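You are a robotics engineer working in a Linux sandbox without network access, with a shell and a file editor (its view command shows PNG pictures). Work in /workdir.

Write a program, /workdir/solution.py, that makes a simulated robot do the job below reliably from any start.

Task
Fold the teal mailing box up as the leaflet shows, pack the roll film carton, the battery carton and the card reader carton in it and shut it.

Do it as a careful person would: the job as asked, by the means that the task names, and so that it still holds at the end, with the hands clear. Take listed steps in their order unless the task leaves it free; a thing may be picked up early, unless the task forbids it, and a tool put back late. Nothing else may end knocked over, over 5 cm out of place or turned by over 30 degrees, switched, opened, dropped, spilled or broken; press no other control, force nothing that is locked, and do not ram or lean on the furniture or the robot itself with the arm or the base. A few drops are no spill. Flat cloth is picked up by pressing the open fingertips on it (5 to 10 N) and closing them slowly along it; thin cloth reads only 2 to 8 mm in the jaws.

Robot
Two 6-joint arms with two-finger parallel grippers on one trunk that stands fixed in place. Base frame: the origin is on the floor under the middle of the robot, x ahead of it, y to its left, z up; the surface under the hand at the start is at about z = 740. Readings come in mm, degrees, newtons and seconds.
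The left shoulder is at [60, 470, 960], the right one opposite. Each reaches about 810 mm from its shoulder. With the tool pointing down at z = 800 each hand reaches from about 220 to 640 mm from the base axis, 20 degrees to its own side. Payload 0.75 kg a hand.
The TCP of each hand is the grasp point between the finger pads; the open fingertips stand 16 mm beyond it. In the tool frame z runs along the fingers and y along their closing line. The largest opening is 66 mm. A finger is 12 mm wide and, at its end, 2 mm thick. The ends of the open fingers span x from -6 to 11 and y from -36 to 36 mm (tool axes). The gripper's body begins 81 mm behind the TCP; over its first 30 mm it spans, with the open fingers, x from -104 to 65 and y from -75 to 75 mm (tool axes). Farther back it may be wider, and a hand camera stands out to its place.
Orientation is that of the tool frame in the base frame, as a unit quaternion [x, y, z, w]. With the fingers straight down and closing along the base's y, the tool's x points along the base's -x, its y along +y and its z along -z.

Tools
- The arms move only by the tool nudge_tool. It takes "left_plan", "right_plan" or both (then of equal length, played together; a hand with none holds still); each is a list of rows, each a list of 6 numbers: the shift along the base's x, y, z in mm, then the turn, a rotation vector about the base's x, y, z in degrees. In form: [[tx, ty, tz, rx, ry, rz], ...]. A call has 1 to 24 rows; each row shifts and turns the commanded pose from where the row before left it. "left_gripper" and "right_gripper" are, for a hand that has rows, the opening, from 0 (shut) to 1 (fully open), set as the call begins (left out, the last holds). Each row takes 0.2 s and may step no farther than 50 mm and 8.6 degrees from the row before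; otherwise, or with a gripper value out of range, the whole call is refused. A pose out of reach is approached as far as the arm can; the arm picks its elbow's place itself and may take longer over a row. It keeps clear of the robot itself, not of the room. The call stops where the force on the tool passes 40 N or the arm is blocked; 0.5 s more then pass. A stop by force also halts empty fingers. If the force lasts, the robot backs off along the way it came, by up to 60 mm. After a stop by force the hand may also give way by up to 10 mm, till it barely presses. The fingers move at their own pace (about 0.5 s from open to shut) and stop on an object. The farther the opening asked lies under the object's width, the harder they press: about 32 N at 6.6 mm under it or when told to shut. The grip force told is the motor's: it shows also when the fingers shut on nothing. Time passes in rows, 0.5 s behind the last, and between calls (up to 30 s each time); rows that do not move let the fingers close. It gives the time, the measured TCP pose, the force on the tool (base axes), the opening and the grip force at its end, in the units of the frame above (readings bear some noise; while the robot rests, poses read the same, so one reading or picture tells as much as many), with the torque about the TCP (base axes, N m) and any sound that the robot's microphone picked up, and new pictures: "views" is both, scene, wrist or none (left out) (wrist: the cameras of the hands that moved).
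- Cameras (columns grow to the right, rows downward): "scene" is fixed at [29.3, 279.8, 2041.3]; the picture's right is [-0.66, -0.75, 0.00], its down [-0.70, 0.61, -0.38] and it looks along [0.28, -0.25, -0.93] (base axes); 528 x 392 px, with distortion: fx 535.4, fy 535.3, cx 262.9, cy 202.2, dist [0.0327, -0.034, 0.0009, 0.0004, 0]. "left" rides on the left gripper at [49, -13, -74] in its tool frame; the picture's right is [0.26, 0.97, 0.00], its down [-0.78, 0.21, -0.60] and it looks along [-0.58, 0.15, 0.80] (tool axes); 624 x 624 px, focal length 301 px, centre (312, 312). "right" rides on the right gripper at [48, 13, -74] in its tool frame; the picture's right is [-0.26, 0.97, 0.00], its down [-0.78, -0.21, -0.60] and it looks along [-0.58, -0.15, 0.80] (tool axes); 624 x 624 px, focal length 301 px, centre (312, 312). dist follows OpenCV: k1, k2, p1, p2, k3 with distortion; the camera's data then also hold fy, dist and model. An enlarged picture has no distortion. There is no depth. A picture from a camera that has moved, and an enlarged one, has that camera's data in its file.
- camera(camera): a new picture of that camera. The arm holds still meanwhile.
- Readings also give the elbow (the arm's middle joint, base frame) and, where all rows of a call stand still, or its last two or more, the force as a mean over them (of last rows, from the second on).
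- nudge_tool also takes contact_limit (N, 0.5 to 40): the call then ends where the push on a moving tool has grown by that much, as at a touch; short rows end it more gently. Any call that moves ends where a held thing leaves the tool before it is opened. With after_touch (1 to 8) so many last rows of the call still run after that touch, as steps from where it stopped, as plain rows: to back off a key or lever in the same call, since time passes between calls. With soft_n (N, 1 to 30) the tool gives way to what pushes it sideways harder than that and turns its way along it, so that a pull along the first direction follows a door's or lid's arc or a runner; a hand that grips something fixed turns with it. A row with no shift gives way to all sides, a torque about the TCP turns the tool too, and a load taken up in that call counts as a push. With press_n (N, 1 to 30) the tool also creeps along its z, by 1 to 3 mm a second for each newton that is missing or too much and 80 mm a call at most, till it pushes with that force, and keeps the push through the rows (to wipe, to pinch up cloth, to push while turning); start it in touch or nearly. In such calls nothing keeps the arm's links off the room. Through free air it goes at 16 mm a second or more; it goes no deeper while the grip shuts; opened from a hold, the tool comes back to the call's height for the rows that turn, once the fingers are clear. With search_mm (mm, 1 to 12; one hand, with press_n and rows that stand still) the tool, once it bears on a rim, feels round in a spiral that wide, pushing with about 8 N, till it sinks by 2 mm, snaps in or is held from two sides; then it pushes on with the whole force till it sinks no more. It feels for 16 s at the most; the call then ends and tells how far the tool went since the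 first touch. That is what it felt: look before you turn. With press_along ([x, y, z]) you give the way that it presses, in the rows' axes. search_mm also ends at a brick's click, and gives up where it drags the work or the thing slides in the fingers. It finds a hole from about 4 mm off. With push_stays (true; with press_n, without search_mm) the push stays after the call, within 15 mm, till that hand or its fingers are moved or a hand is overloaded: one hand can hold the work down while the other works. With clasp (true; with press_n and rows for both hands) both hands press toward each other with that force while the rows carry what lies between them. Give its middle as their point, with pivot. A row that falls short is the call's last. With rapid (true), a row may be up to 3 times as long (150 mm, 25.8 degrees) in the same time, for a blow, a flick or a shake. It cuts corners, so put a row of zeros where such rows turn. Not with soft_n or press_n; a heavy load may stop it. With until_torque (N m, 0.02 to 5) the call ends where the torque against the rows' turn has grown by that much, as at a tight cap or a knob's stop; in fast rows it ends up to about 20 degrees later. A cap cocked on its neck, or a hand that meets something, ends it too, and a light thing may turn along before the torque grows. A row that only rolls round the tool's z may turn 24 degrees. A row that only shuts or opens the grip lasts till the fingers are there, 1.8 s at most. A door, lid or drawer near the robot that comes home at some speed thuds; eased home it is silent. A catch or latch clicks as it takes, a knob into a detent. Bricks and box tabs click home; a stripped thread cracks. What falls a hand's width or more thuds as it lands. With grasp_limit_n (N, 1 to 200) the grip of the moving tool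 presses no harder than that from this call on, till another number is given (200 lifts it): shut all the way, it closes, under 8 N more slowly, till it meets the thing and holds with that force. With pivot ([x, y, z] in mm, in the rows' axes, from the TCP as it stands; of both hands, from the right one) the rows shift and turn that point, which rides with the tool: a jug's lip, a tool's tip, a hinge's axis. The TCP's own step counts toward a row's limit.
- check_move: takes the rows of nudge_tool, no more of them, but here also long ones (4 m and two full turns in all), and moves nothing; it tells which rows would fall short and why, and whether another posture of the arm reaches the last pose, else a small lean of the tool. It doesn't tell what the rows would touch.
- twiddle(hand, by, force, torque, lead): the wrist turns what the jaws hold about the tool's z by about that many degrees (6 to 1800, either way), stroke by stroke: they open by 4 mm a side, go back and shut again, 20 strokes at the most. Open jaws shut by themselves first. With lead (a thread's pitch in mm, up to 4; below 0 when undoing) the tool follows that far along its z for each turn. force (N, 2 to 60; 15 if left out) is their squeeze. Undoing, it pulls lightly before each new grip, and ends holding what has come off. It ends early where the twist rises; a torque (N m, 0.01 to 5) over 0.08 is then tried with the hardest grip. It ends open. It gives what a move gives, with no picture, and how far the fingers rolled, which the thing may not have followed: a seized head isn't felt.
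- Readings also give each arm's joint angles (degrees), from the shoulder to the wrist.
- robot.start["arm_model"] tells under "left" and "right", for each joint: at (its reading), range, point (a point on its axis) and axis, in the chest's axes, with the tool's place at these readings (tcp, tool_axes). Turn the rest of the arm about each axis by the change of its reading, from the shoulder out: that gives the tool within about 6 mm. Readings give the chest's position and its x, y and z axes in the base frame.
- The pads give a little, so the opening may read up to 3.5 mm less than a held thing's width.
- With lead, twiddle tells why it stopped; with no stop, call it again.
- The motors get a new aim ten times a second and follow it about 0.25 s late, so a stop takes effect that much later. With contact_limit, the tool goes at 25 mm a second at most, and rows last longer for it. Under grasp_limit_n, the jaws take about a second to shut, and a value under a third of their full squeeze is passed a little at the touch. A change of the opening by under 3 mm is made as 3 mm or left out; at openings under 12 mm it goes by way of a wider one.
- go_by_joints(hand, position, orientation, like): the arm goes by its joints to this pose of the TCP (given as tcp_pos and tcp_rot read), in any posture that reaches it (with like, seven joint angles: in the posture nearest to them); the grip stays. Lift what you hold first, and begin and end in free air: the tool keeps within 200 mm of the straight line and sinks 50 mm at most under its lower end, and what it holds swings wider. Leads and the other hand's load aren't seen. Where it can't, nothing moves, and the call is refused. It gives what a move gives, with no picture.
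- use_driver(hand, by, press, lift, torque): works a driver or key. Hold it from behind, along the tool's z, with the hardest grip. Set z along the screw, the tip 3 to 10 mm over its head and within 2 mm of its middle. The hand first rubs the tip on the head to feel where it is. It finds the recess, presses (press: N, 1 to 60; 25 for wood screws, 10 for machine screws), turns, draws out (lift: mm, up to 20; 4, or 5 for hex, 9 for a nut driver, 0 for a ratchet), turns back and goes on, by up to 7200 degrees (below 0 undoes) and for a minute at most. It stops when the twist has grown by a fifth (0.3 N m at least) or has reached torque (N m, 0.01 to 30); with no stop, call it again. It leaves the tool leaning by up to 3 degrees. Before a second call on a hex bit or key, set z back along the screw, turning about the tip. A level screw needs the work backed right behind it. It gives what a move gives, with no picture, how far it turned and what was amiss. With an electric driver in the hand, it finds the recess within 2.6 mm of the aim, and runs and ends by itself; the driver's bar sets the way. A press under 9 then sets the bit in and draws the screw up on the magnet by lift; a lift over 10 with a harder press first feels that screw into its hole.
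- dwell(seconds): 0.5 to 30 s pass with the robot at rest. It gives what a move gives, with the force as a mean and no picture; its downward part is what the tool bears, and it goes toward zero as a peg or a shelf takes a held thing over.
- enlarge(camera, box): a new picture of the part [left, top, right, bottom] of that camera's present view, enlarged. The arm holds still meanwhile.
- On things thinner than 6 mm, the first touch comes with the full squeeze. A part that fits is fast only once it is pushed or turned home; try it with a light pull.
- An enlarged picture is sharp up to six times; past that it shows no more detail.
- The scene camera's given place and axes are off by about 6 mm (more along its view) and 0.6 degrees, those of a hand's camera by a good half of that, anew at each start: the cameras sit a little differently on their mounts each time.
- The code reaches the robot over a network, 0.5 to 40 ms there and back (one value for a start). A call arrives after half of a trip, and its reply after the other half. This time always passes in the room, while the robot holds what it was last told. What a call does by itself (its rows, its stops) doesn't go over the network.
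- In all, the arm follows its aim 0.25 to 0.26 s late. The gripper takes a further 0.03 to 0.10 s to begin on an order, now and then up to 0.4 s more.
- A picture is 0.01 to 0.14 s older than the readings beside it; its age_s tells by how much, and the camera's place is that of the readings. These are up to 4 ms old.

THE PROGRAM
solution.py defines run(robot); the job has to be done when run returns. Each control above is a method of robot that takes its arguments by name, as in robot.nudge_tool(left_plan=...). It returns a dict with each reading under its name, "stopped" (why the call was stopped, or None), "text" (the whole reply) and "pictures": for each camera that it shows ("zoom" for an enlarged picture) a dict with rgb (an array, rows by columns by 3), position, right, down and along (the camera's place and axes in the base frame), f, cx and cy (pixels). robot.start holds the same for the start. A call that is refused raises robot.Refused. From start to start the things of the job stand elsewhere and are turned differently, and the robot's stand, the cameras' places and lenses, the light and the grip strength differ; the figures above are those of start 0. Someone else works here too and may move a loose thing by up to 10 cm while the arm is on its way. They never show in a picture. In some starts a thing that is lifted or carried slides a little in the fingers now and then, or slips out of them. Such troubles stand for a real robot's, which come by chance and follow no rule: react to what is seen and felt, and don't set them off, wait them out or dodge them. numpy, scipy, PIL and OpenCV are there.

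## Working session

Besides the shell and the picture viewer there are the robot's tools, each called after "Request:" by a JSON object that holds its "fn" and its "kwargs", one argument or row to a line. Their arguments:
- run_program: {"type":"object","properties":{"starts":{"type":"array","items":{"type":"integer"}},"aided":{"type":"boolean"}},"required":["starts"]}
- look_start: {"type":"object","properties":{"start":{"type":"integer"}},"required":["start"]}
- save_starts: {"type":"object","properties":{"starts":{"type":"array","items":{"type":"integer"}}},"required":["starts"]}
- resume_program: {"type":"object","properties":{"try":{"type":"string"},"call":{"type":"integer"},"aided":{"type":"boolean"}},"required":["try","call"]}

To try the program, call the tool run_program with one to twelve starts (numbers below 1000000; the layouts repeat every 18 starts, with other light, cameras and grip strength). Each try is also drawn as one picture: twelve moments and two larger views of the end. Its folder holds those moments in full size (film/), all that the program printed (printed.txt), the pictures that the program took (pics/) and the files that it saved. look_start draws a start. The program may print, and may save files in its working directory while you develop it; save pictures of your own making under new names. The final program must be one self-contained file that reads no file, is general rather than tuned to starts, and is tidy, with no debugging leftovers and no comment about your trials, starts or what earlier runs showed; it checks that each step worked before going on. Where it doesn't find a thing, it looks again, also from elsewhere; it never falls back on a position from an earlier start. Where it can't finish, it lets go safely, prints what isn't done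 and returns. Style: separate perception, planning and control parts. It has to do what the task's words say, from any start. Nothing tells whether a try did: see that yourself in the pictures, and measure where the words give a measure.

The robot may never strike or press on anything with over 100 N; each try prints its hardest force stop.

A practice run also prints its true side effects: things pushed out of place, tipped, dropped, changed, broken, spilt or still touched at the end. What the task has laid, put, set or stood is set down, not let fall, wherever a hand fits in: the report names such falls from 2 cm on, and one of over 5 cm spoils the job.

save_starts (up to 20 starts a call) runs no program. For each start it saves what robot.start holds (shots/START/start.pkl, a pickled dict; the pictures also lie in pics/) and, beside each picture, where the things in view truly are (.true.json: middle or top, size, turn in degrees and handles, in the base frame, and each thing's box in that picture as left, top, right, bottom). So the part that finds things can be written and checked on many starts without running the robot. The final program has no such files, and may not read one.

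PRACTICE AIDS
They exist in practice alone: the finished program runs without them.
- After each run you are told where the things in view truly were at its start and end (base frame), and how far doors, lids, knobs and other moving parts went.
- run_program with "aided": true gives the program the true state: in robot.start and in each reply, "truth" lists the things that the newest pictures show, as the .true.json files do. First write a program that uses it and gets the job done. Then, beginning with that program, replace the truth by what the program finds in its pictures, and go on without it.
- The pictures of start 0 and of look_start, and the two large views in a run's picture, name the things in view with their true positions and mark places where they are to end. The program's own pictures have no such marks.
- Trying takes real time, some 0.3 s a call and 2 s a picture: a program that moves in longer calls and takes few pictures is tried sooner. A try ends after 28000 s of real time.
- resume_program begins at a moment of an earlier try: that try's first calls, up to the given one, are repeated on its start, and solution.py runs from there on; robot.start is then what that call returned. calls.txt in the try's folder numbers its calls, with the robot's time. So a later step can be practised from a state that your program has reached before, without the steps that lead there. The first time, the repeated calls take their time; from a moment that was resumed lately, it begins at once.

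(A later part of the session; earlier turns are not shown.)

```bash
cd /workdir; cat dev/a_geo.py dev/b_kin.py dev/c_model.py
```

```text
from functools import lru_cache
from itertools import product

import cv2
import numpy as np
from scipy.optimize import least_squares
from scipy.spatial import cKDTree
from scipy.spatial.transform import Rotation

HANDS = ("left", "right")
EX, EY, EZ = np.eye(3)


def vec(*values):
    return np.array(values, float)


def unit(v):
    return np.asarray(v, float) / np.linalg.norm(v)


def turn(rotvec):
    """Rotation matrix of a rotation vector in degrees."""
    x, y, z = np.radians(rotvec)
    angle = np.sqrt(x * x + y * y + z * z)
    if angle < 1e-12:
        return np.eye(3)
    k = np.array([[0, -z, y], [z, 0, -x], [-y, x, 0]]) / angle
    return np.eye(3) + np.sin(angle) * k + (1 - np.cos(angle)) * k @ k


def rotvec(matrix):
    return np.degrees(Rotation.from_matrix(matrix[:3, :3]).as_rotvec())


def pose(position=(0, 0, 0), rotation=None):
    m = np.eye(4)
    m[:3, 3] = position
    if rotation is not None:
        m[:3, :3] = rotation
    return m


def inverse(m):
    return pose(-m[:3, :3].T @ m[:3, 3], m[:3, :3].T)


def apply(m, points):
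    return np.asarray(points, float) @ m[:3, :3].T + m[:3, 3]


def turn_about(point, rotation_vector):
    r = turn(rotation_vector)
    return pose(point - r @ point, r)


def flat_pose(x, y, yaw, z=0.0):
    return pose((x, y, z), turn((0, 0, yaw)))


def yaw_of(m):
    return np.degrees(np.arctan2(m[1, 0], m[0, 0]))


def wrap(angle, period=360.0):
    return (angle + period / 2) % period - period / 2


def blend(a, b, s):
    """The pose at the fraction s of the way from a to b."""
    return pose(a[:3, 3] + s * (b[:3, 3] - a[:3, 3]),
                turn(s * rotvec(b[:3, :3] @ a[:3, :3].T)) @ a[:3, :3])


def sind(a):
    return np.sin(np.radians(a))


def cosd(a):
    return np.cos(np.radians(a))


class Kinematics:
    """Six joints with a spherical wrist; angles in degrees."""

    UPPER = vec(59.5, 0, 300)
    FOREARM = 300.0
    HAND = 199.75
    LOW = vec(-175, -104, 2, -175, -105, -175)
    HIGH = vec(175, 70, 178, 175, 126, 175)

    def __init__(self, hand):
        self.sign = -1.0 if hand == "left" else 1.0
        self.shoulder = vec(60, -470 * self.sign, 960)

    def chain(self, q):
        """Tool pose, and a point and the direction of each joint's axis."""
        local = (self.sign * EZ, EY, EY, self.sign * EZ, EY, self.sign * EZ)
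        links = (0 * EZ, self.UPPER, self.FOREARM * EZ, 0 * EZ, 0 * EZ, self.HAND * EZ)
        p, r, points, axes = self.shoulder, np.eye(3), [], []
        for angle, axis, link in zip(q, local, links):
            points.append(p)
            axes.append(r @ axis)
            r = r @ turn(axis * angle)
            p = p + r @ link
        return pose(p, r), np.array(points), np.array(axes)

    def forward(self, q):
        return self.chain(q)[0]

    def jacobian(self, q):
        """Tool shift (mm) and turn (rad) per radian of each joint."""
        tool, points, axes = self.chain(q)
        return np.vstack([np.cross(axes, tool[:3, 3] - points).T, axes.T])

    def solve(self, tool, near):
        """Joint angles for a tool pose, nearest to `near`; None if out of reach."""
        w = tool[:3, 3] - self.HAND * tool[:3, 2] - self.shoulder
        upper, reach = np.linalg.norm(self.UPPER), np.linalg.norm(w)
        c = (reach ** 2 - upper ** 2 - self.FOREARM ** 2) / (2 * upper * self.FOREARM)
        if abs(c) > 0.995:
            return None
        bend, heading = np.arccos(c), np.arctan2(w[1], w[0])
        lean = np.arctan2(np.hypot(w[0], w[1]), w[2]) - np.arctan2(
            self.FOREARM * np.sin(bend), upper + self.FOREARM * c)
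        crook = np.arctan2(self.UPPER[0], self.UPPER[2])
        arm = np.degrees([self.sign * heading, lean - crook, bend + crook])
        m = (turn(EZ * np.degrees(heading)) @ turn(EY * (arm[1] + arm[2]))).T @ tool[:3, :3]
        found = []
        for flip in (1, -1):
            wrist = np.degrees([self.sign * np.arctan2(flip * m[1, 2], flip * m[0, 2]),
                                flip * np.arccos(np.clip(m[2, 2], -1, 1)),
                                self.sign * np.arctan2(flip * m[2, 1], -flip * m[2, 0])])
            found.append(np.r_[arm, near[3:] + wrap(wrist - near[3:])])
        return min(found, key=lambda q: np.abs(q - near).sum())

    def weight_torques(self, q):
        """The torques (N m) that the arm's own weight puts on its joints."""
        tool, points, axes = self.chain(q)
        masses = (((points[1] + points[2]) / 2, 0.8, 2), ((points[2] + points[3]) / 2, 0.55, 3),
                  (apply(tool, (-12, 0, -110)), 0.75, 6))
        torques = np.zeros(6)
        for centre, mass, joints in masses:
            moments = np.cross(centre - points[:joints], (0, 0, -9.81e-3 * mass))
            torques[:joints] += (moments * axes[:joints]).sum(1)
        return torques

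    def margin(self, q):
        """Degrees left to the nearest joint limit."""
        return -1.0 if q is None else min((q - self.LOW).min(), (self.HIGH - q).min())


TABLE_Z = 740.0
CARD = 3.0


def mirrored(half):
    return half + [(-x, y) for x, y in reversed(half)]


def make_panels():
    """name: (parent, point on the crease, crease axis, outline), all in the flat blank's frame."""
    panels = {
        "base": (None, None, None, mirrored([(86.5, -71.5), (86.5, 71.5)])),
        "front": ("base", (0, -71.5), (-1, 0), mirrored([(88.3, -125.6), (88.3, -78), (86.5, -71.5)])),
        "top": ("front", (0, -124.6), (-1, 0), mirrored([(84.5, -131.2), (84.5, -124.6)])),
        "inner": ("top", (0, -131.2), (-1, 0), mirrored(
            [(30.3, -183.3), (32.3, -186.2), (63.5, -186.2), (65.5, -183.3), (81.3, -183.3), (84.3, -131.2)])),
        "back": ("base", (0, 71.5), (1, 0), mirrored([(86.6, 71.5), (86.6, 125.6)])),
        "lid": ("back", (0, 124.9), (1, 0), mirrored([(82.8, 124.9), (82.8, 258.2)])),
        "flap": ("lid", (0, 257.8), (1, 0), mirrored([(77.3, 257.8), (65.5, 302.3)])),
    }
    ear = [(90, 68.3), (138.1, 68.3), (138.1, 108.5), (128.2, 128.4), (90, 128.4)]
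    wing = [(82.2, 131.5), (91.4, 133.5), (100.3, 139.1), (109.3, 149.1), (118.2, 163), (127.2, 181),
            (127.2, 233.7), (82.2, 251.2)]
    side = [(86.5, -69.1), (139.8, -69.1), (139.8, 69.1), (86.5, 69.1)]
    for tag, s in (("L", -1), ("R", 1)):
        panels["side" + tag] = ("base", (s * 86.5, 0), (0, -s), [(s * x, y) for x, y in side][::s])
        panels["wing" + tag] = ("lid", (s * 82.2, 0), (0, -s), [(s * x, y) for x, y in wing][::s])
        for end, e in (("F", -1), ("B", 1)):
            panels["ear" + end + tag] = ("side" + tag, (0, e * 68.3), (e, 0),
                                         [(s * x, e * y) for x, y in ear][::s * e])
    return {name: (parent, parent and vec(*point, CARD / 2), parent and vec(*axis, 0), np.array(outline, float))
            for name, (parent, point, axis, outline) in panels.items()}


PANELS = make_panels()
CREASES = [name for name in PANELS if name != "base"]
SLOTS = [np.array([(s * 29.4, -67.8), (s * 29.4, -63.2), (s * 66.2, -63.2), (s * 66.2, -67.8)][::s])
         for s in (-1, 1)]


def panel_poses(angles):
    """Where each panel's points of the flat blank have gone, in the box's frame."""
    poses = {}
    for name, (parent, point, axis, _) in PANELS.items():
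        poses[name] = poses[parent] @ turn_about(point, axis * angles.get(name, 0.0)) if parent else np.eye(4)
    return poses


def inside(outline, points):
    x, y = points[..., 0, None], points[..., 1, None]
    a, b = outline, np.roll(outline, -1, 0)
    crosses = (a[:, 1] > y) != (b[:, 1] > y)
    at = a[:, 0] + (y - a[:, 1]) * (b[:, 0] - a[:, 0]) / (b[:, 1] - a[:, 1] + 1e-9)
    return (crosses & (x < at)).sum(-1) % 2 == 1


def make_edges(spacing=4.0):
    """Points on the cut edges of each panel, with the outward normals there."""
    edges = {}
    for name, (_, _, _, outline) in PANELS.items():
        points, normals = [], []
        for loop in [outline] + (SLOTS if name == "base" else []):
            for a, b in zip(loop, np.roll(loop, -1, 0)):
                length = np.linalg.norm(b - a)
                count = int((length - 2) / spacing + 0.5)
                for s in (np.arange(count) + 0.5) / max(count, 1):
                    points.append(a + (b - a) * s)
                    normals.append(vec(b[1] - a[1], a[0] - b[0]) / length)
        points, normals = np.array(points), np.array(normals)
        cut = np.ones(len(points), bool)
        for other in PANELS:
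            if other != name:
                cut &= ~inside(PANELS[other][3], points + 0.6 * normals)
        edges[name] = (points[cut], normals[cut])
    return edges


EDGES = make_edges()
```

```bash
cd /workdir; cat dev/d_see.py dev/e_find.py
```

```text
class Picture:
    """One picture, free of distortion, with the colour measures that the search for edges needs."""

    def __init__(self, data):
        rgb = np.ascontiguousarray(data["rgb"])
        self.f, self.cx, self.cy = data["f"], data["cx"] - 0.5, data["cy"] - 0.5
        if data.get("dist") is not None:
            matrix = np.array([[self.f, 0, self.cx], [0, self.f, self.cy], [0, 0, 1]])
            rgb = cv2.undistort(rgb, matrix, np.array(data["dist"], float))
        axes = np.stack([data["right"], data["down"], data["along"]], 1)
        self.told_pose = pose(data["position"], Rotation.from_matrix(axes).as_matrix())
        self.rgb = rgb
        self.height, self.width = rgb.shape[:2]
        smooth = cv2.GaussianBlur(rgb.astype(np.float32), (0, 0), 0.7)
        r, g, b = cv2.split(smooth)
        self.grey = (r + g + b) / 3
        self.chroma = (g + b) / 2 - r
        self.tealness = self.chroma / (self.grey + 12)
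        self.teal = self.tealness > 0.25
        self.card_grey = np.percentile(self.grey[self.teal], 70) if self.teal.any() else 100.0
        dark = (self.tealness < 0.2) & (self.grey < 0.95 * self.card_grey)
        bulk = cv2.morphologyEx(dark.astype(np.uint8), cv2.MORPH_OPEN, disc(6))
        self.hidden = cv2.dilate(bulk, disc(3)) > 0

    def project(self, camera, points):
        p = apply(inverse(camera), points)
        depth = np.maximum(p[..., 2], 1e-3)
        return np.stack([self.cx + self.f * p[..., 0] / depth, self.cy + self.f * p[..., 1] / depth], -1)

    def onto_level(self, camera, pixels, z):
        """Where the rays through these pixels meet the level z."""
        pixels = np.asarray(pixels, float)
        rays = np.stack([(pixels[..., 0] - self.cx) / self.f, (pixels[..., 1] - self.cy) / self.f,
                         np.ones(pixels.shape[:-1])], -1) @ camera[:3, :3].T
        return camera[:3, 3] + rays * ((z - camera[2, 3]) / rays[..., 2:])

    def holds(self, pixels, border=3):
        return ((pixels[..., 0] > border) & (pixels[..., 0] < self.width - 1 - border)
                & (pixels[..., 1] > border) & (pixels[..., 1] < self.height - 1 - border))

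    @staticmethod
    def sample(image, pixels):
        grid = np.atleast_2d(pixels[..., 0]).astype(np.float32), np.atleast_2d(pixels[..., 1]).astype(np.float32)
        values = cv2.remap(image.astype(np.float32), *grid, cv2.INTER_LINEAR, borderMode=cv2.BORDER_REPLICATE)
        return values.reshape(pixels.shape[:-1])


def disc(radius):
    return cv2.getStructuringElement(cv2.MORPH_ELLIPSE, (2 * radius + 1, 2 * radius + 1))


def first_card(poses, eye, points):
    """For the rays from the eye through the points: the fraction of the way at which each meets card first."""
    nearest = np.full(len(points), np.inf)
    for name, m in poses.items():
        back = inverse(m)
        e, p = apply(back, eye), apply(back, points)
        face = CARD if e[2] > CARD / 2 else 0.0
        s = (face - e[2]) / (p[:, 2] - e[2] + 1e-9)
        at = e[:2] + s[:, None] * (p[:, :2] - e[:2])
        outline = PANELS[name][3]
        near = np.flatnonzero((s > 0) & (at > outline.min(0)).all(1) & (at < outline.max(0)).all(1))
        hit = inside(outline, at[near])
        for slot in SLOTS if name == "base" else []:
            hit &= ~inside(slot, at[near])
        nearest[near[hit]] = np.minimum(nearest[near[hit]], s[near[hit]])
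    return nearest


def visible_edges(picture, camera, box, angles):
    """The points of the cut edges in view: panel, point on the flat blank, outward normal in the picture,
    and whether the card's colour ends there (else more card lies behind)."""
    poses = {name: box @ m for name, m in panel_poses(angles).items()}
    eye = camera[:3, 3]
    names, local, world, along, outward, rim = [], [], [], [], [], []
    for name, (points, normals) in EDGES.items():
        m = poses[name]
        e = apply(inverse(m), eye)
        p = np.c_[points, np.full(len(points), CARD if e[2] > CARD / 2 else 0.0)]
        n = np.c_[normals, np.zeros(len(points))]
        distance = np.linalg.norm(e - p, axis=1)
        keep = abs(e[2] - CARD / 2) / distance > 0.06
        names += [name] * keep.sum()
        local.append(p[keep])
        world.append(apply(m, p[keep]))
        outward.append(n[keep] @ m[:3, :3].T)
        along.append(np.cross(n[keep], EZ) @ m[:3, :3].T)
        rim.append((((e - p) * n).sum(1) / distance * CARD * picture.f / distance)[keep])
    names = np.array(names)
    local, world, along, outward, rim = map(np.concatenate, (local, world, along, outward, rim))
    pixels = picture.project(camera, world)
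    tangent = picture.project(camera, world + 0.1 * along) - pixels
    normal = np.c_[tangent[:, 1], -tangent[:, 0]] / (np.linalg.norm(tangent, axis=1)[:, None] + 1e-9)
    normal *= np.sign(((picture.project(camera, world + 0.1 * outward) - pixels) * normal).sum(1))[:, None]
    depth = apply(inverse(camera), world)[:, 2]
    keep = picture.holds(pixels) & (depth > 20)
    names, local, world, normal, rim, depth = (a[keep] for a in (names, local, world, normal, rim, depth))
    keep = first_card(poses, eye, world) > 1 - 1.5 / depth
    beyond = world + (normal @ camera[:3, :2].T) * (2.5 * depth / picture.f)[:, None]
    ends = (rim > 1.5) | np.isinf(first_card(poses, eye, beyond))
    return names[keep], local[keep], normal[keep], ends[keep]


def edge_candidates(picture, pixels, normal, ends, reach, count=3):
    """Offsets along the normals (px) at which the card's face seems to end; NaN where there is none."""
    steps = np.arange(-reach - 3, reach + 4)
    line = pixels[:, None] + steps[None, :, None] * normal[:, None]
    side = np.c_[normal[:, 1], -normal[:, 0]][:, None]
    chroma, grey, tealness = (sum(picture.sample(image, line + k * side) for k in (-1.5, 0, 1.5)) / 3
                              for image in (picture.chroma, picture.grey, picture.tealness))
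    blocked = (picture.sample(picture.hidden, line) > 0) | ~picture.holds(line, 1)
    fall = (chroma[:, 1:-3] - chroma[:, 3:-1]) / (np.maximum(chroma[:, :-4], 0) + 10)
    step = np.abs(grey[:, 1:-3] - grey[:, 3:-1]) / (grey[:, 2:-2] + 10)
    valid = (tealness[:, :-4] > 0.25) & ~blocked[:, 2:-2] & ~blocked[:, 4:]
    sharp = np.where(ends[:, None], chroma[:, 1:-3] - chroma[:, 3:-1], np.abs(grey[:, 1:-3] - grey[:, 3:-1]))
    score = np.where(ends[:, None], fall / 0.16, np.where(tealness[:, 4:] > 0.25, step / 0.07, 0))
    left, middle, right = sharp[:, :-2], sharp[:, 1:-1], sharp[:, 2:]
    peak = (middle >= left) & (middle > right) & valid[:, 1:-1] & (score[:, 1:-1] > 1)
    offset = steps[3:-3] + np.clip(0.5 * (left - right) / np.minimum(left - 2 * middle + right, -1e-6), -0.5, 0.5)
    order = np.argsort(np.where(peak, np.abs(offset), np.inf), 1)[:, :count]
    return np.take_along_axis(np.where(peak, offset, np.nan), order, 1)


def ancestors(name):
    return [] if name == "base" else [name] + ancestors(PANELS[name][0])


class Fit:
    """Fits the card's model to a picture. The unknowns are a shift and turn of the camera (in its own axes),
    a shift and turn of the box (in its own axes), and the angles of the creases."""

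    def __init__(self, picture, camera, box, angles, spread):
        self.picture, self.start = picture, (camera, box, dict(angles))
        self.prior = np.linalg.inv(spread + 1e-8 * np.eye(len(spread)))
        self.x = np.zeros(12 + len(CREASES))
        self.information = np.zeros_like(self.prior)

    def state(self):
        camera, box, angles = self.start
        x = self.x
        return (camera @ pose(x[:3], turn(x[3:6])), box @ pose(x[6:9], turn(x[9:12])),
                {name: angles.get(name, 0.0) + x[12 + i] for i, name in enumerate(CREASES)})

    def linearise(self, names, local, normal):
        camera, box, angles = self.state()
        poses = {name: box @ m for name, m in panel_poses(angles).items()}
        world = np.zeros_like(local)
        for name in set(names):
            world[names == name] = apply(poses[name], local[names == name])
        p = apply(inverse(camera), world)
        pull = np.c_[normal, -(normal * p[:, :2]).sum(1) / p[:, 2]] * (self.picture.f / p[:, 2:])
        pull_world = pull @ camera[:3, :3].T
        jacobian = np.zeros((len(p), len(self.x)))
        jacobian[:, :3] = -pull
        jacobian[:, 3:6] = -np.radians(np.cross(p, pull))
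        jacobian[:, 6:9] = pull_world @ box[:3, :3]
        jacobian[:, 9:12] = np.radians(np.cross(world - box[:3, 3], pull_world) @ box[:3, :3])
        for name in set(names):
            rows = names == name
            for crease in ancestors(name):
                _, point, axis, _ = PANELS[crease]
                arm = world[rows] - apply(poses[crease], point)
                jacobian[rows, 12 + CREASES.index(crease)] = np.radians(
                    np.cross(arm, pull_world[rows]) @ (poses[crease][:3, :3] @ axis))
        return self.picture.project(camera, world), jacobian

    def run(self, reaches=(16, 8, 4)):
        for reach in reaches:
            names, local, normal, ends = visible_edges(self.picture, *self.state())
            self.names, self.matched, self.shown = names, np.zeros(len(names), bool), np.zeros(len(names), bool)
            if len(names) < 10:
                return self
            origin, _ = self.linearise(names, local, normal)
            found = edge_candidates(self.picture, origin, normal, ends, reach)
            for scale in reach * vec(0.6, 0.45, 0.3, 0.25):
                pixels, jacobian = self.linearise(names, local, normal)
                misses = np.nan_to_num(found - ((pixels - origin) * normal).sum(1)[:, None], nan=1e3)
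                miss = misses[np.arange(len(misses)), np.abs(misses).argmin(1)]
                weight = np.where(ends, 1.0, 0.5) / (1 + (miss / scale) ** 2) ** 2 / (1.0 + scale) ** 2
                self.information = jacobian.T @ (weight[:, None] * jacobian)
                self.x += np.linalg.solve(self.information + self.prior,
                                          jacobian.T @ (weight * miss) - self.prior @ self.x)
            self.pixels, self.miss, self.ends = pixels, miss, ends
            self.shown = self.picture.sample(self.picture.hidden, pixels) == 0
            self.matched = (np.abs(miss) < 1.5) & self.shown
        return self

    def spread(self):
        return np.linalg.inv(self.information + self.prior)

    def share(self, *panels):
        """The share of the edges in plain view that were found where the model has them."""
        rows = self.shown & (np.isin(self.names, panels) if panels else True)
        return (self.matched & rows).sum() / max(rows.sum(), 8)


def silhouette(picture, camera, box, angles, origin, scale, size):
    """The card as the camera sees it, drawn on a map of the table."""
    mask = np.zeros((size, size), np.uint8)
    eye = camera[:3, 3]
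    for name, m in panel_poses(angles).items():
        outline = PANELS[name][3]
        p = apply(box @ m, np.c_[outline, np.full(len(outline), CARD / 2)])
        p = eye + (p - eye) * (box[2, 3] - eye[2]) / (p[:, 2:] - eye[2])
        cv2.fillPoly(mask, [np.round((p[:, 1::-1] - origin[::-1]) / scale * 16).astype(np.int32)], 1, shift=4)
    return mask


def table_map(picture, camera, image, z, low, high, scale):
    """An image resampled onto the level z; rows run along x and columns along y. Also tells what is in view."""
    x, y = np.meshgrid(np.arange(low[0], high[0], scale), np.arange(low[1], high[1], scale), indexing="ij")
    points = np.stack([x, y, np.full(x.shape, z)], -1)
    pixels = picture.project(camera, points).astype(np.float32)
    values = cv2.remap(image.astype(np.float32), pixels[..., 0], pixels[..., 1], cv2.INTER_LINEAR)
    return values, picture.holds(pixels, 0)


def search_box(picture, camera, angles, z, yaws, scale=4.0, half=400.0):
    """The pose on the table at which the card's silhouette covers the teal in the picture best."""
    low, high = vec(150, -250) - half, vec(650, 450) + half
    evidence = np.where(picture.teal, 1.0, np.where(picture.hidden, 0.0, -1.0))
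    evidence, in_view = table_map(picture, camera, evidence, z, low, high, scale)
    evidence *= in_view
    middle, best = vec(380, 100), (-np.inf, None)
    for yaw in yaws:
        shape = silhouette(picture, camera, flat_pose(*middle, yaw, z), angles, middle - half, scale,
                           int(2 * half / scale))
        template = 2.0 * shape - cv2.dilate(shape, disc(4))
        _, score, _, (column, row) = cv2.minMaxLoc(
            cv2.matchTemplate(evidence, template.astype(np.float32), cv2.TM_CCORR))
        if score > best[0]:
            best = score, flat_pose(*(low + half + scale * vec(row, column)), yaw, z)
    return best[1]


def spread_of(camera=(0, 0), box=(0, 0), lift=(0, 0), **angles):
    """Covariance for a Fit from the deviations of the camera (mm, degrees), of the box along the table,
    of the box off the table, and of the creases."""
    sigma = np.r_[[camera[0]] * 3, [camera[1]] * 3, box[0], box[0], lift[0], lift[1], lift[1], box[1],
                  [angles.get(name, 0.0) for name in CREASES]]
    return np.diag(sigma ** 2)


def nominal_mount(hand):
    s = -1 if hand == "left" else 1
    axes = np.array([[-0.2562 * s, 0.9666, 0], [-0.776, -0.206 * s, -0.596], [-0.5763, -0.1526 * s, 0.8028]])
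    return pose((48.8, 12.85 * s, -73.05), Rotation.from_matrix(axes.T).as_matrix())


class ArmModel:
    """How an arm and its camera truly stand for given joint readings."""

    PRIOR = np.r_[0.7, 0.5, 0.5, 3, 3, 3, [3] * 3, [0.3] * 3, 3, 3, 1.5]

    def __init__(self, hand, errors=np.zeros(15)):
        self.errors = errors
        self.offset = errors[:6]
        self.mount = nominal_mount(hand) @ pose(errors[6:9], turn(errors[9:12]))
        self.kin = Kinematics(hand)
        self.kin.shoulder = self.kin.shoulder + errors[12:]

    def camera(self, readings):
        return self.kin.forward(readings + self.offset) @ self.mount


def calibrate(sightings, box):
    """Fits both arms' errors and the blank's pose to sightings (hand, joint readings, camera pose in the
    blank's frame, its covariance). Returns the arms' models, the blank's pose and each sighting's misfit."""
    noise = np.diag(vec(0.3, 0.3, 0.3, 0.07, 0.07, 0.07) ** 2)
    weights = [np.linalg.cholesky(np.linalg.inv(0.1 * s[3] + noise)).T for s in sightings]
    prior = np.r_[ArmModel.PRIOR, ArmModel.PRIOR, 15, 15, 2, 3]

    def unpack(x):
        models = {hand: ArmModel(hand, x[15 * i:15 * i + 15]) for i, hand in enumerate(HANDS)}
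        return models, box @ pose(x[30:33], turn(EZ * x[33]))

    def misfits(x):
        models, blank = unpack(x)
        gaps = [inverse(blank @ seen) @ models[hand].camera(readings) for hand, readings, seen, _ in sightings]
        return np.array([w @ np.r_[gap[:3, 3], rotvec(gap)] for w, gap in zip(weights, gaps)])

    x = least_squares(lambda x: np.r_[misfits(x).ravel(), x / prior], np.zeros(len(prior)), x_scale=prior,
                      loss="soft_l1", f_scale=2.0, ftol=1e-4).x
    return *unpack(x), np.linalg.norm(misfits(x), axis=1)
```

```bash
cd /workdir; cat dev/g_rig.py dev/h_plan.py
```

```text
class Trouble(Exception):
    """A step could not be done."""


NO_PUSH = np.zeros(3)


class Mark:
    """A pose that the tool is to pass, the force (N) it is to push with there, and the speed (mm/s) of the way."""

    def __init__(self, tool, push=NO_PUSH, speed=150.0):
        self.tool, self.push, self.speed = tool, np.asarray(push, float), speed

    def seen_from(self, frame):
        return Mark(frame @ self.tool, frame[:3, :3] @ self.push, self.speed)


class Arm:
    """One arm's state. Its paths list, for each row of 0.2 s, the true joint angles and the tool's push."""

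    SAG = vec(0, 0.203, 0.088, 0.705, 0.6, 0)
    REST = vec(0, 0.147, 0.086, 0, 0, 0)
    FRICTION = vec(0.138, 0.57, 0.076, 0.106, 0.238, 0.168)
    LOAD_FRICTION = vec(0, 0.084, 0.102, 0, 0, 0)
    GIVE = vec(0.25, 0.2, 0.16, 0.7, 1.0, 3.0)

    def __init__(self, hand):
        self.hand = hand
        self.told = Kinematics(hand)
        self.model = ArmModel(hand)
        self.readings = self.sent = self.wanted = None
        self.heading, self.strain = np.ones(6), np.zeros(6)
        self.opening, self.force, self.push = 66.0, np.zeros(3), np.zeros(3)

    def update(self, reply):
        q = np.delete(reply[self.hand + "_joint angles"], 2)
        told = pose(reply[self.hand + "_tcp_pos"], Rotation.from_quat(reply[self.hand + "_tcp_rot"]).as_matrix())
        finer = self.told.solve(told, q)
        self.readings = (finer + q) / 2 if finer is not None and np.abs(finer - q).max() < 0.5 else q
        self.opening, self.force = reply[self.hand + "_opening"], np.array(reply[self.hand + "_force"])

    @property
    def kin(self):
        return self.model.kin

    @property
    def joints(self):
        return self.readings + self.model.offset

    @property
    def aim(self):
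        return self.wanted + self.model.offset

    @property
    def tool(self):
        return self.kin.forward(self.joints)

    @property
    def aimed_tool(self):
        return self.kin.forward(self.aim)

    def command(self, joints, push):
        """The joint command that brings the soft joints to these angles, against weight and friction,
        while the tool pushes with this force."""
        wanted = joints - self.model.offset
        strain = self.GIVE * (push @ self.told.jacobian(wanted)[:3]) / 1000
        step = wanted + strain - self.wanted - self.strain
        self.heading = np.where(np.abs(step) > 0.004, np.sign(step), self.heading)
        self.wanted, self.strain, self.push = wanted, strain, push
        load = self.told.weight_torques(wanted)
        drag = self.FRICTION + self.LOAD_FRICTION * np.abs(load)
        return wanted + strain - self.SAG * load - self.REST + self.heading * drag

    def rows(self, path):
        rows = []
        for joints, push in path:
            command = self.command(joints, push)
            a, b = self.told.forward(self.sent), self.told.forward(command)
            row = np.r_[b[:3, 3] - a[:3, 3], rotvec(b[:3, :3] @ a[:3, :3].T)]
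            excess = max(np.linalg.norm(row[:3]) / 49.5, np.linalg.norm(row[3:]) / 8.5)
            if excess > 1:
                row /= excess
                command = self.told.solve(pose(a[:3, 3] + row[:3], turn(row[3:]) @ a[:3, :3]), command)
            rows.append(row.tolist())
            self.sent = command
        return rows

    def line(self, marks, start=None):
        """A path along straight lines through these marks."""
        q, push = start or (self.aim, self.push)
        a, path = self.kin.forward(q), []
        for mark in marks:
            b = mark.tool
            steps = max(np.linalg.norm(b[:3, 3] - a[:3, 3]) / (0.2 * mark.speed), np.linalg.norm(mark.push - push) / 13,
                        np.linalg.norm(rotvec(b[:3, :3] @ a[:3, :3].T)) / min(6.0, 2.0 + 0.04 * mark.speed), 0.5)
            steps = int(np.ceil(steps - 0.05))
            for s in np.arange(1, steps + 1) / steps:
                q = self.kin.solve(blend(a, b, s), q)
                if self.kin.margin(q) < 1:
                    raise Trouble(f"the {self.hand} hand can't reach {b[:3, 3].round()}")
                path.append((q, push + s * (mark.push - push)))
            a, push = b, mark.push
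        return path

    def swing(self, goal, start=None):
        """A path that is straight in the joints."""
        start = self.aim if start is None else start
        poses = [self.kin.forward(start + s * (goal - start)) for s in np.linspace(0, 1, 13)]
        steps = max(max(np.linalg.norm(b[:3, 3] - a[:3, 3]) / 36, np.linalg.norm(rotvec(b @ inverse(a))) / 7)
                    for a, b in zip(poses, poses[1:])) * 12
        steps = int(max(steps, np.abs(goal - start).max() / 10)) + 1
        return [(start + (goal - start) * (i + 1) / steps, NO_PUSH) for i in range(steps)]


class Rig:
    """Talks to the robot."""

    def __init__(self, robot):
        self.robot = robot
        self.arms = {hand: Arm(hand) for hand in HANDS}
        self.note(robot.start)

    def note(self, reply):
        self.reply = reply
        for arm in self.arms.values():
            if arm.hand + "_tcp_pos" in reply:
                arm.update(reply)
        return reply

    def call(self, name, **arguments):
        return self.note(getattr(self.robot, name)(**arguments))

    def jump(self, hand, joints):
        """Goes by the joints, which also makes the commanded pose known."""
        arm = self.arms[hand]
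        arm.wanted = arm.readings
        command = arm.command(joints, NO_PUSH)
        goal = arm.told.forward(command)
        self.call("go_by_joints", hand=hand, position=goal[:3, 3].tolist(),
                  orientation=Rotation.from_matrix(goal[:3, :3]).as_quat().tolist(),
                  like=np.insert(command, 2, 0).tolist())
        arm.sent = command

    def play(self, paths, openings=None, rest=0, **options):
        """Plays the hands' paths together, with the fingers set to these openings (mm) as they begin."""
        paths = {hand: list(paths.get(hand) or [(self.arms[hand].aim, self.arms[hand].push)]) for hand in {**paths, **(openings or {})}}
        length = max(map(len, paths.values())) + rest
        for first in range(0, length, 24):
            arguments = dict(options)
            for hand, path in paths.items():
                path += [path[-1]] * (length - len(path))
                arguments[hand + "_plan"] = self.arms[hand].rows(path[first:first + 24])
                if hand in (openings or {}):
                    arguments[hand + "_gripper"] = min(openings[hand] / 66.0, 1.0)
            reply = self.call("nudge_tool", **arguments)
            if reply["stopped"] or "short by" in reply["text"]:
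                raise Trouble("a move was cut short: " + str(reply["stopped"] or "out of reach"))

    def picture(self, camera):
        return Picture(self.call("camera", camera=camera)["pictures"][camera])

    def close_up(self, camera_pose, points):
        """The scene camera's enlarged picture of these points."""
        whole = self.robot.start["pictures"]["scene"]
        height, width = whole["rgb"].shape[:2]
        p = apply(inverse(camera_pose), points)
        pixels = p[:, :2] / p[:, 2:] * whole["f"] + (whole["cx"], whole["cy"])
        low = np.clip(pixels.min(0) - 6, 0, (width - 40, height - 40))
        high = np.clip(pixels.max(0) + 6, low + 40, (width, height))
        return Picture(self.call("enlarge", camera="scene", box=[int(v) for v in (*low, *high)])["pictures"]["zoom"])


def facing(z, x):
    """Tool axes with the fingers along z and the tool's x as near to x as may be."""
    z = unit(z)
    y = unit(np.cross(z, x))
    return np.stack([np.cross(y, z), y, z], 1)


def leaning(heading, lean, roll=0.0):
    """Tool axes: fingers down but tipped by `lean` toward the compass direction `heading`, the camera on the
    side they come from, then rolled about the fingers."""
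    return turn(EZ * heading) @ turn(EY * -lean) @ np.diag([-1.0, 1, -1]) @ turn(EZ * roll)


def placed(point, axes, tool_point=(3, 0, 16)):
    """The tool pose with these axes that puts a point of the tool (the tip of the shut fingers) at a place."""
    return pose(np.asarray(point, float) - axes @ tool_point, axes)


READY = vec(30, 10, 100, 0, 60, 0)


def posture(arm, tool):
    """Joint angles for a tool pose with the wrist bent the usual way; None if there are none."""
    q = arm.kin.solve(tool, READY)
    if q is not None and q[4] < 0:
        q = np.r_[q[:3], wrap(q[3] + 180), -q[4], wrap(q[5] + 180)]
    if q is not None:
        q[3:] = wrap(q[3:])
    return q if arm.kin.margin(q) > 4 else None


def bearing(arm, point):
    return np.degrees(np.arctan2(*(np.asarray(point)[1::-1] - arm.kin.shoulder[1::-1])))


def parked(arm):
    point = vec(300, -480 * arm.kin.sign, 980)
    return posture(arm, placed(point, leaning(bearing(arm, point), 0)))


@lru_cache
def finger_points(opening):
    """Points on the surface of the fingers, in the tool's frame."""
    points = []
    for back in (0, 2, 5, 9, 14, 20, 27, 35, 44, 54, 66, 78):
        low, high = -2 - 0.38 * min(back, 71), 8.5 + 0.176 * back + max(0, min(back, 66) - 54) * 0.57
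        for y in (0.1 * back, 1.5 + min(0.435 * back, 15.5 + 0.176 * back)):
            for x in np.linspace(low, high, 3):
                points += [(x, side * (opening / 2 + y), 16 - back) for side in (-1, 1)]
    return np.array(points)


def block(xs, ys, zs, spacing=20):
    axes = [np.linspace(a, b, int(abs(b - a) / spacing) + 2) for a, b in (xs, ys, zs)]
    return np.stack(np.meshgrid(*axes), -1).reshape(-1, 3)


BODY = np.concatenate([block((-22, 20), (-76, 76), (-74, -100)), block((-110, -40), (-26, 26), (-90, -140)),
                       block((20, 63), (-25, 25), (-71, -90)), block((-25, 25), (-30, 30), (-110, -220))])


def hand_points(tool, opening):
    return apply(tool, np.concatenate([finger_points(opening), BODY]))


def survey_postures(arm, box):
    """Postures from which the hand's camera sees the flat blank from many sides, one after the other."""
    middle = apply(box, (0, 50, 0))
    middle[:2] = np.clip(middle[:2], (280, -50), (400, 200))
    heading = bearing(arm, middle)
    postures = []
    for swing, lean, roll, height in ((0, 5, 0, 140), (-60, 30, 10, 105), (-60, 35, 80, 100), (0, 40, 130, 100),
                                      (60, 35, 50, 95), (50, 30, -50, 115), (0, 45, -120, 95), (0, 20, -70, 95)):
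        axes = leaning(heading + swing, lean, roll + swing)
        sight = axes @ nominal_mount(arm.hand)[:3, 2]
        tip = middle + height * EZ - np.r_[unit(sight[:2]) * min(90, -height * np.hypot(*sight[:2]) / sight[2]), 0]
        for back in range(0, 200, 10):
            tool = placed(tip - back * vec(cosd(heading), sind(heading), 0), axes)
            tool[0, 3] -= max(0.0, hand_points(tool, 66)[:, 0].max() - 470)
            q = posture(arm, tool)
            if q is not None and 35 < q[2] < 150 and abs(q[3]) < 95 and 18 < q[4] < 115:
                postures.append(q)
                break
    return postures


def crease_frame(angles, name):
    """A frame on a crease, in the box's frame: x along the crease's axis, y the way the panel points at an
    angle of zero, z the way it folds."""
    parent, point, axis, _ = PANELS[name]
    return panel_poses(angles)[parent] @ pose(point, np.stack([axis, np.cross(EZ, axis), EZ], 1))


def on_arc(frame, angle, radius, along=0.0, lift=0.0):
    """The point at this radius on a panel folded by this angle, `lift` off its middle plane toward its inside."""
    return apply(frame, (along, radius * cosd(angle) - lift * sind(angle), radius * sind(angle) + lift * cosd(angle)))


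def lowest_tip(axes, opening=0.0, side=1):
    """The point of a finger's end that touches a level surface first."""
    slope = axes[2, 0]
    return vec(3.25 if abs(slope) < 0.03 else -2 if slope > 0 else 8.5, side * opening / 2, 16)


class Room:
    """What a hand has to keep clear of."""

    PLATE = vec(178, 0, 845)
    FAR, FAR_SLOPE = 490.0, 0.5
    RIGHT, RIGHT_HEIGHT = -60.0, 42.0

    def __init__(self, box, angles):
        self.table = box[2, 3]
        self.cards = [(inverse(box @ m), np.r_[PANELS[name][3].min(0), 0], np.r_[PANELS[name][3].max(0), CARD])
                      for name, m in panel_poses(angles).items()]

    def to_card(self, points):
        nearest = np.inf
        for back, low, high in self.cards:
            p = apply(back, points)
            nearest = min(nearest, np.linalg.norm(np.maximum(np.maximum(low - p, p - high), 0), axis=1).min())
        return nearest

    def clearance(self, tools, opening, working=True):
        """The least distance (mm) of a hand at these poses. Working fingers may touch the table and the card."""
        fingers, body = (np.concatenate([apply(tool, part) for tool in tools]) for part in (finger_points(opening), BODY))
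        x, y, z = np.concatenate([fingers, body]).T
        free = body if working else np.concatenate([fingers, body])
        height = z - self.table
        return min(np.maximum(x - self.PLATE[0], z - self.PLATE[2]).min(),
                   np.maximum(self.FAR + self.FAR_SLOPE * height - x, self.RIGHT - y).min(),
                   np.maximum(y - self.RIGHT, height - self.RIGHT_HEIGHT).min() if not working else np.inf,
                   free[:, 2].min() - self.table, self.to_card(free) - 4)


def slack(arm, tools):
    """How many degrees the arm keeps from its joints' ends, from a stretched elbow and from a straight wrist."""
    q, least = posture(arm, tools[0]), np.inf
    for tool in tools:
        q = None if q is None else arm.kin.solve(tool, q)
        if q is None:
            return -99.0
        least = min(least, arm.kin.margin(q) - 3, q[2] - 27, q[4] - 10, 110 - abs(q[3]))
    return least


def gap(tools, opening, other_tools, other_opening):
    """The least distance between two hands, each anywhere among its poses."""
    tree = cKDTree(np.concatenate([hand_points(tool, other_opening) for tool in other_tools]))
    points = np.concatenate([hand_points(tool, opening) for tool in tools])
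    return min(tree.query(points, distance_upper_bound=60)[0].min(), 60.0)


class Stroke:
    """A way for one hand to do something: an opening (mm) and named runs of marks in the box's frame.
    `cost` tells how much less it is liked than others."""

    def __init__(self, opening, cost=0.0, **runs):
        self.opening, self.cost, self.runs = opening, cost, runs

    def marks(self, box, *names):
        return [mark.seen_from(box) for name in names or self.runs for mark in self.runs[name]]

    def tools(self, box):
        kept = []
        for mark in self.marks(box):
            if all(np.abs(mark.tool - tool).max() > 14 or np.abs(mark.tool - tool)[:3, :3].max() > 0.15 for tool in kept):
                kept.append(mark.tool)
        return kept


ENOUGH = 16.0


def rated(arm, strokes, box, room, keep=12):
    """The best of these strokes, each with the least of its margins."""
    found = []
    for stroke in strokes:
        tools = stroke.tools(box)
        margin = min(slack(arm, tools), ENOUGH)
        if margin > 0:
            margin = min(margin, room.clearance(tools, stroke.opening))
        if margin > 0:
            found.append((margin, stroke))
    return sorted(found, key=lambda pair: pair[1].cost - pair[0])[:keep]


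def best_pair(first, second, box):
    """Of two hands' rated strokes, the two that go together best, and their worth."""
    best = -np.inf, None, None
    for (margin_a, a), (margin_b, b) in sorted(product(first, second), key=lambda pair: sum(
            stroke.cost for _, stroke in pair) - min(margin for margin, _ in pair)):
        if min(margin_a, margin_b) - a.cost - b.cost <= best[0]:
            break
        margin = min(margin_a, margin_b, gap(a.tools(box), a.opening, b.tools(box), b.opening) - 12)
        if margin > 0 and margin - a.cost - b.cost > best[0]:
            best = margin - a.cost - b.cost, a, b
    return best


def route(arm, goal, opening, room, other):
    """A clear path in free air from where the arm is aimed to a tool pose, which it comes down on."""
    end = posture(arm, goal)
    if end is None:
        raise Trouble(f"the {arm.hand} hand can't reach {goal[:3, 3].round()}")
    width, best = max(opening, round(arm.opening)), (-np.inf, None)
    for back, height in product((0, 50, 110, 200), (50, 100, 150, 220, 290)):
        over = []
        for tool in (arm.aimed_tool, goal):
            rise = pose((0, 0, max(room.table + height - apply(tool, (3, 0, 16))[2], 0))) @ tool
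            over.append([rise, pose(back * unit(vec(0, -arm.kin.sign, 0))) @ rise])
        try:
            up = arm.line([Mark(tool) for tool in over[0]], (arm.aim, NO_PUSH))
            down = arm.line([Mark(tool) for tool in over[1]], (end, NO_PUSH))[::-1]
        except Trouble:
            continue
        across = arm.swing(down[0][0], up[-1][0])
        tools = [arm.kin.forward(q) for q, _ in across]
        margin = min(room.clearance(tools, width, working=False) - 4, gap(tools, width, [other.tool], 66) - 8,
                     min(q[4] for q, _ in up + down) - 6, 12)
        if margin > best[0]:
            best = margin, up + across + down[1:] + [(end, NO_PUSH)]
        if margin >= 12:
            break
    if best[0] < -2:
        raise Trouble(f"the {arm.hand} hand finds no clear way")
    return [step for step, before in zip(best[1], [None] + best[1])
            if before is None or np.abs(step[0] - before[0]).max() > 1e-3]


def holds(arm, box, spots, force):
    """Strokes that press the shut fingers on the card at one of these spots."""
    for (rank, spot), swing, lean, roll in product(enumerate(spots), (0, 25), (0, 10, 20, 28, 36, 44, 52), (90, -90, 0, 180)):
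        heading = bearing(arm, apply(box, (*spot, 0))) + swing * arm.kin.sign
        axes = box[:3, :3].T @ leaning(heading, lean, roll)
        at = [placed((*spot, z), axes, lowest_tip(axes)) for z in (CARD + 12, CARD - 1)]
        yield Stroke(0, 1.5 * rank + lean / 20, press=[Mark(at[0]), Mark(at[1], speed=40), Mark(at[1], -force * EZ)])


def scoop_axes(frame, lean, side, tilt=11):
    """The open jaws across a crease, with the inner face of the outer finger as a ramp."""
    return frame[:3, :3] @ turn(EX * -tilt) @ turn(EY * lean) @ np.diag([-side, side, -1.0])


def scoops(angles, name, length, places, deepest):
    """Strokes that fold a panel up from the table. `pry` lifts its edge by friction, which leaves a small gap;
    `scoop` gets a finger under the edge; `fold` presses the crease and lets it come back."""
    frame = crease_frame(angles, name)
    outward, opening = frame[:3, 1], 44
    for (rank, along), lean, side in product(enumerate(places), (0, 12, -12, 25, -25), (1, -1)):
        axes = scoop_axes(frame, lean, side)

        def at(angle, radius, lift=-CARD / 2):
            return placed(on_arc(frame, angle, radius, along, lift), axes, lowest_tip(axes, opening, side))

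        def squeeze(angle, force):
            return on_arc(frame, angle, 0) - on_arc(frame, angle, force)

        down = [Mark(at(0, length + 7, 12)), Mark(at(0, length + 4, -2.5), speed=50),
                Mark(at(0, length, -2.5), -5 * EZ), Mark(at(0, length, -2.5), -5 * EZ - 12 * outward)]
        down.append(down[-1])
        grip = length - 10
        yield Stroke(opening, 1.5 * rank + (abs(lean) < 5),
                     pry=down + [Mark(at(a, length), -9 * outward) for a in (4, 8, 12, 16, 20, 24)]
                     + [Mark(at(24, length + 12), speed=100)],
                     scoop=down + [Mark(at(a, length), -8 * outward) for a in (5, 10, 16, 23, 30, 37)],
                     fold=[Mark(at(a, length), squeeze(a, 8)) for a in (48, 60)]
                     + [Mark(at(a, grip)) for a in np.arange(72, deepest + 1, 11)],
                     ease=[Mark(at(a, grip)) for a in np.arange(deepest - 18, 35, -18)])


def ear_pushes(arm, box, angles, name):
    """Strokes that swing an ear round its crease, far enough to stay, and let it come back."""
    frame = crease_frame(angles, name)
    root = PANELS[PANELS[name][0]][1][0] * PANELS[name][2][0]
    along = root + 33 * np.sign(root)
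    for swing, lean, roll in product((0, 25), (0, 10, 20, 30), range(0, 360, 45)):
        heading = bearing(arm, apply(box, on_arc(frame, 0, 0, along))) + swing * arm.kin.sign
        axes = box[:3, :3].T @ leaning(heading, lean, roll)

        def at(angle, lift=-4.0):
            return Mark(placed(on_arc(frame, angle, 40, along, lift), axes), speed=80)

        yield Stroke(0, lean / 10, fold=[at(0, -24)] + [at(a) for a in range(0, 151, 15)],
                     ease=[at(a) for a in range(125, 40, -20)])
```

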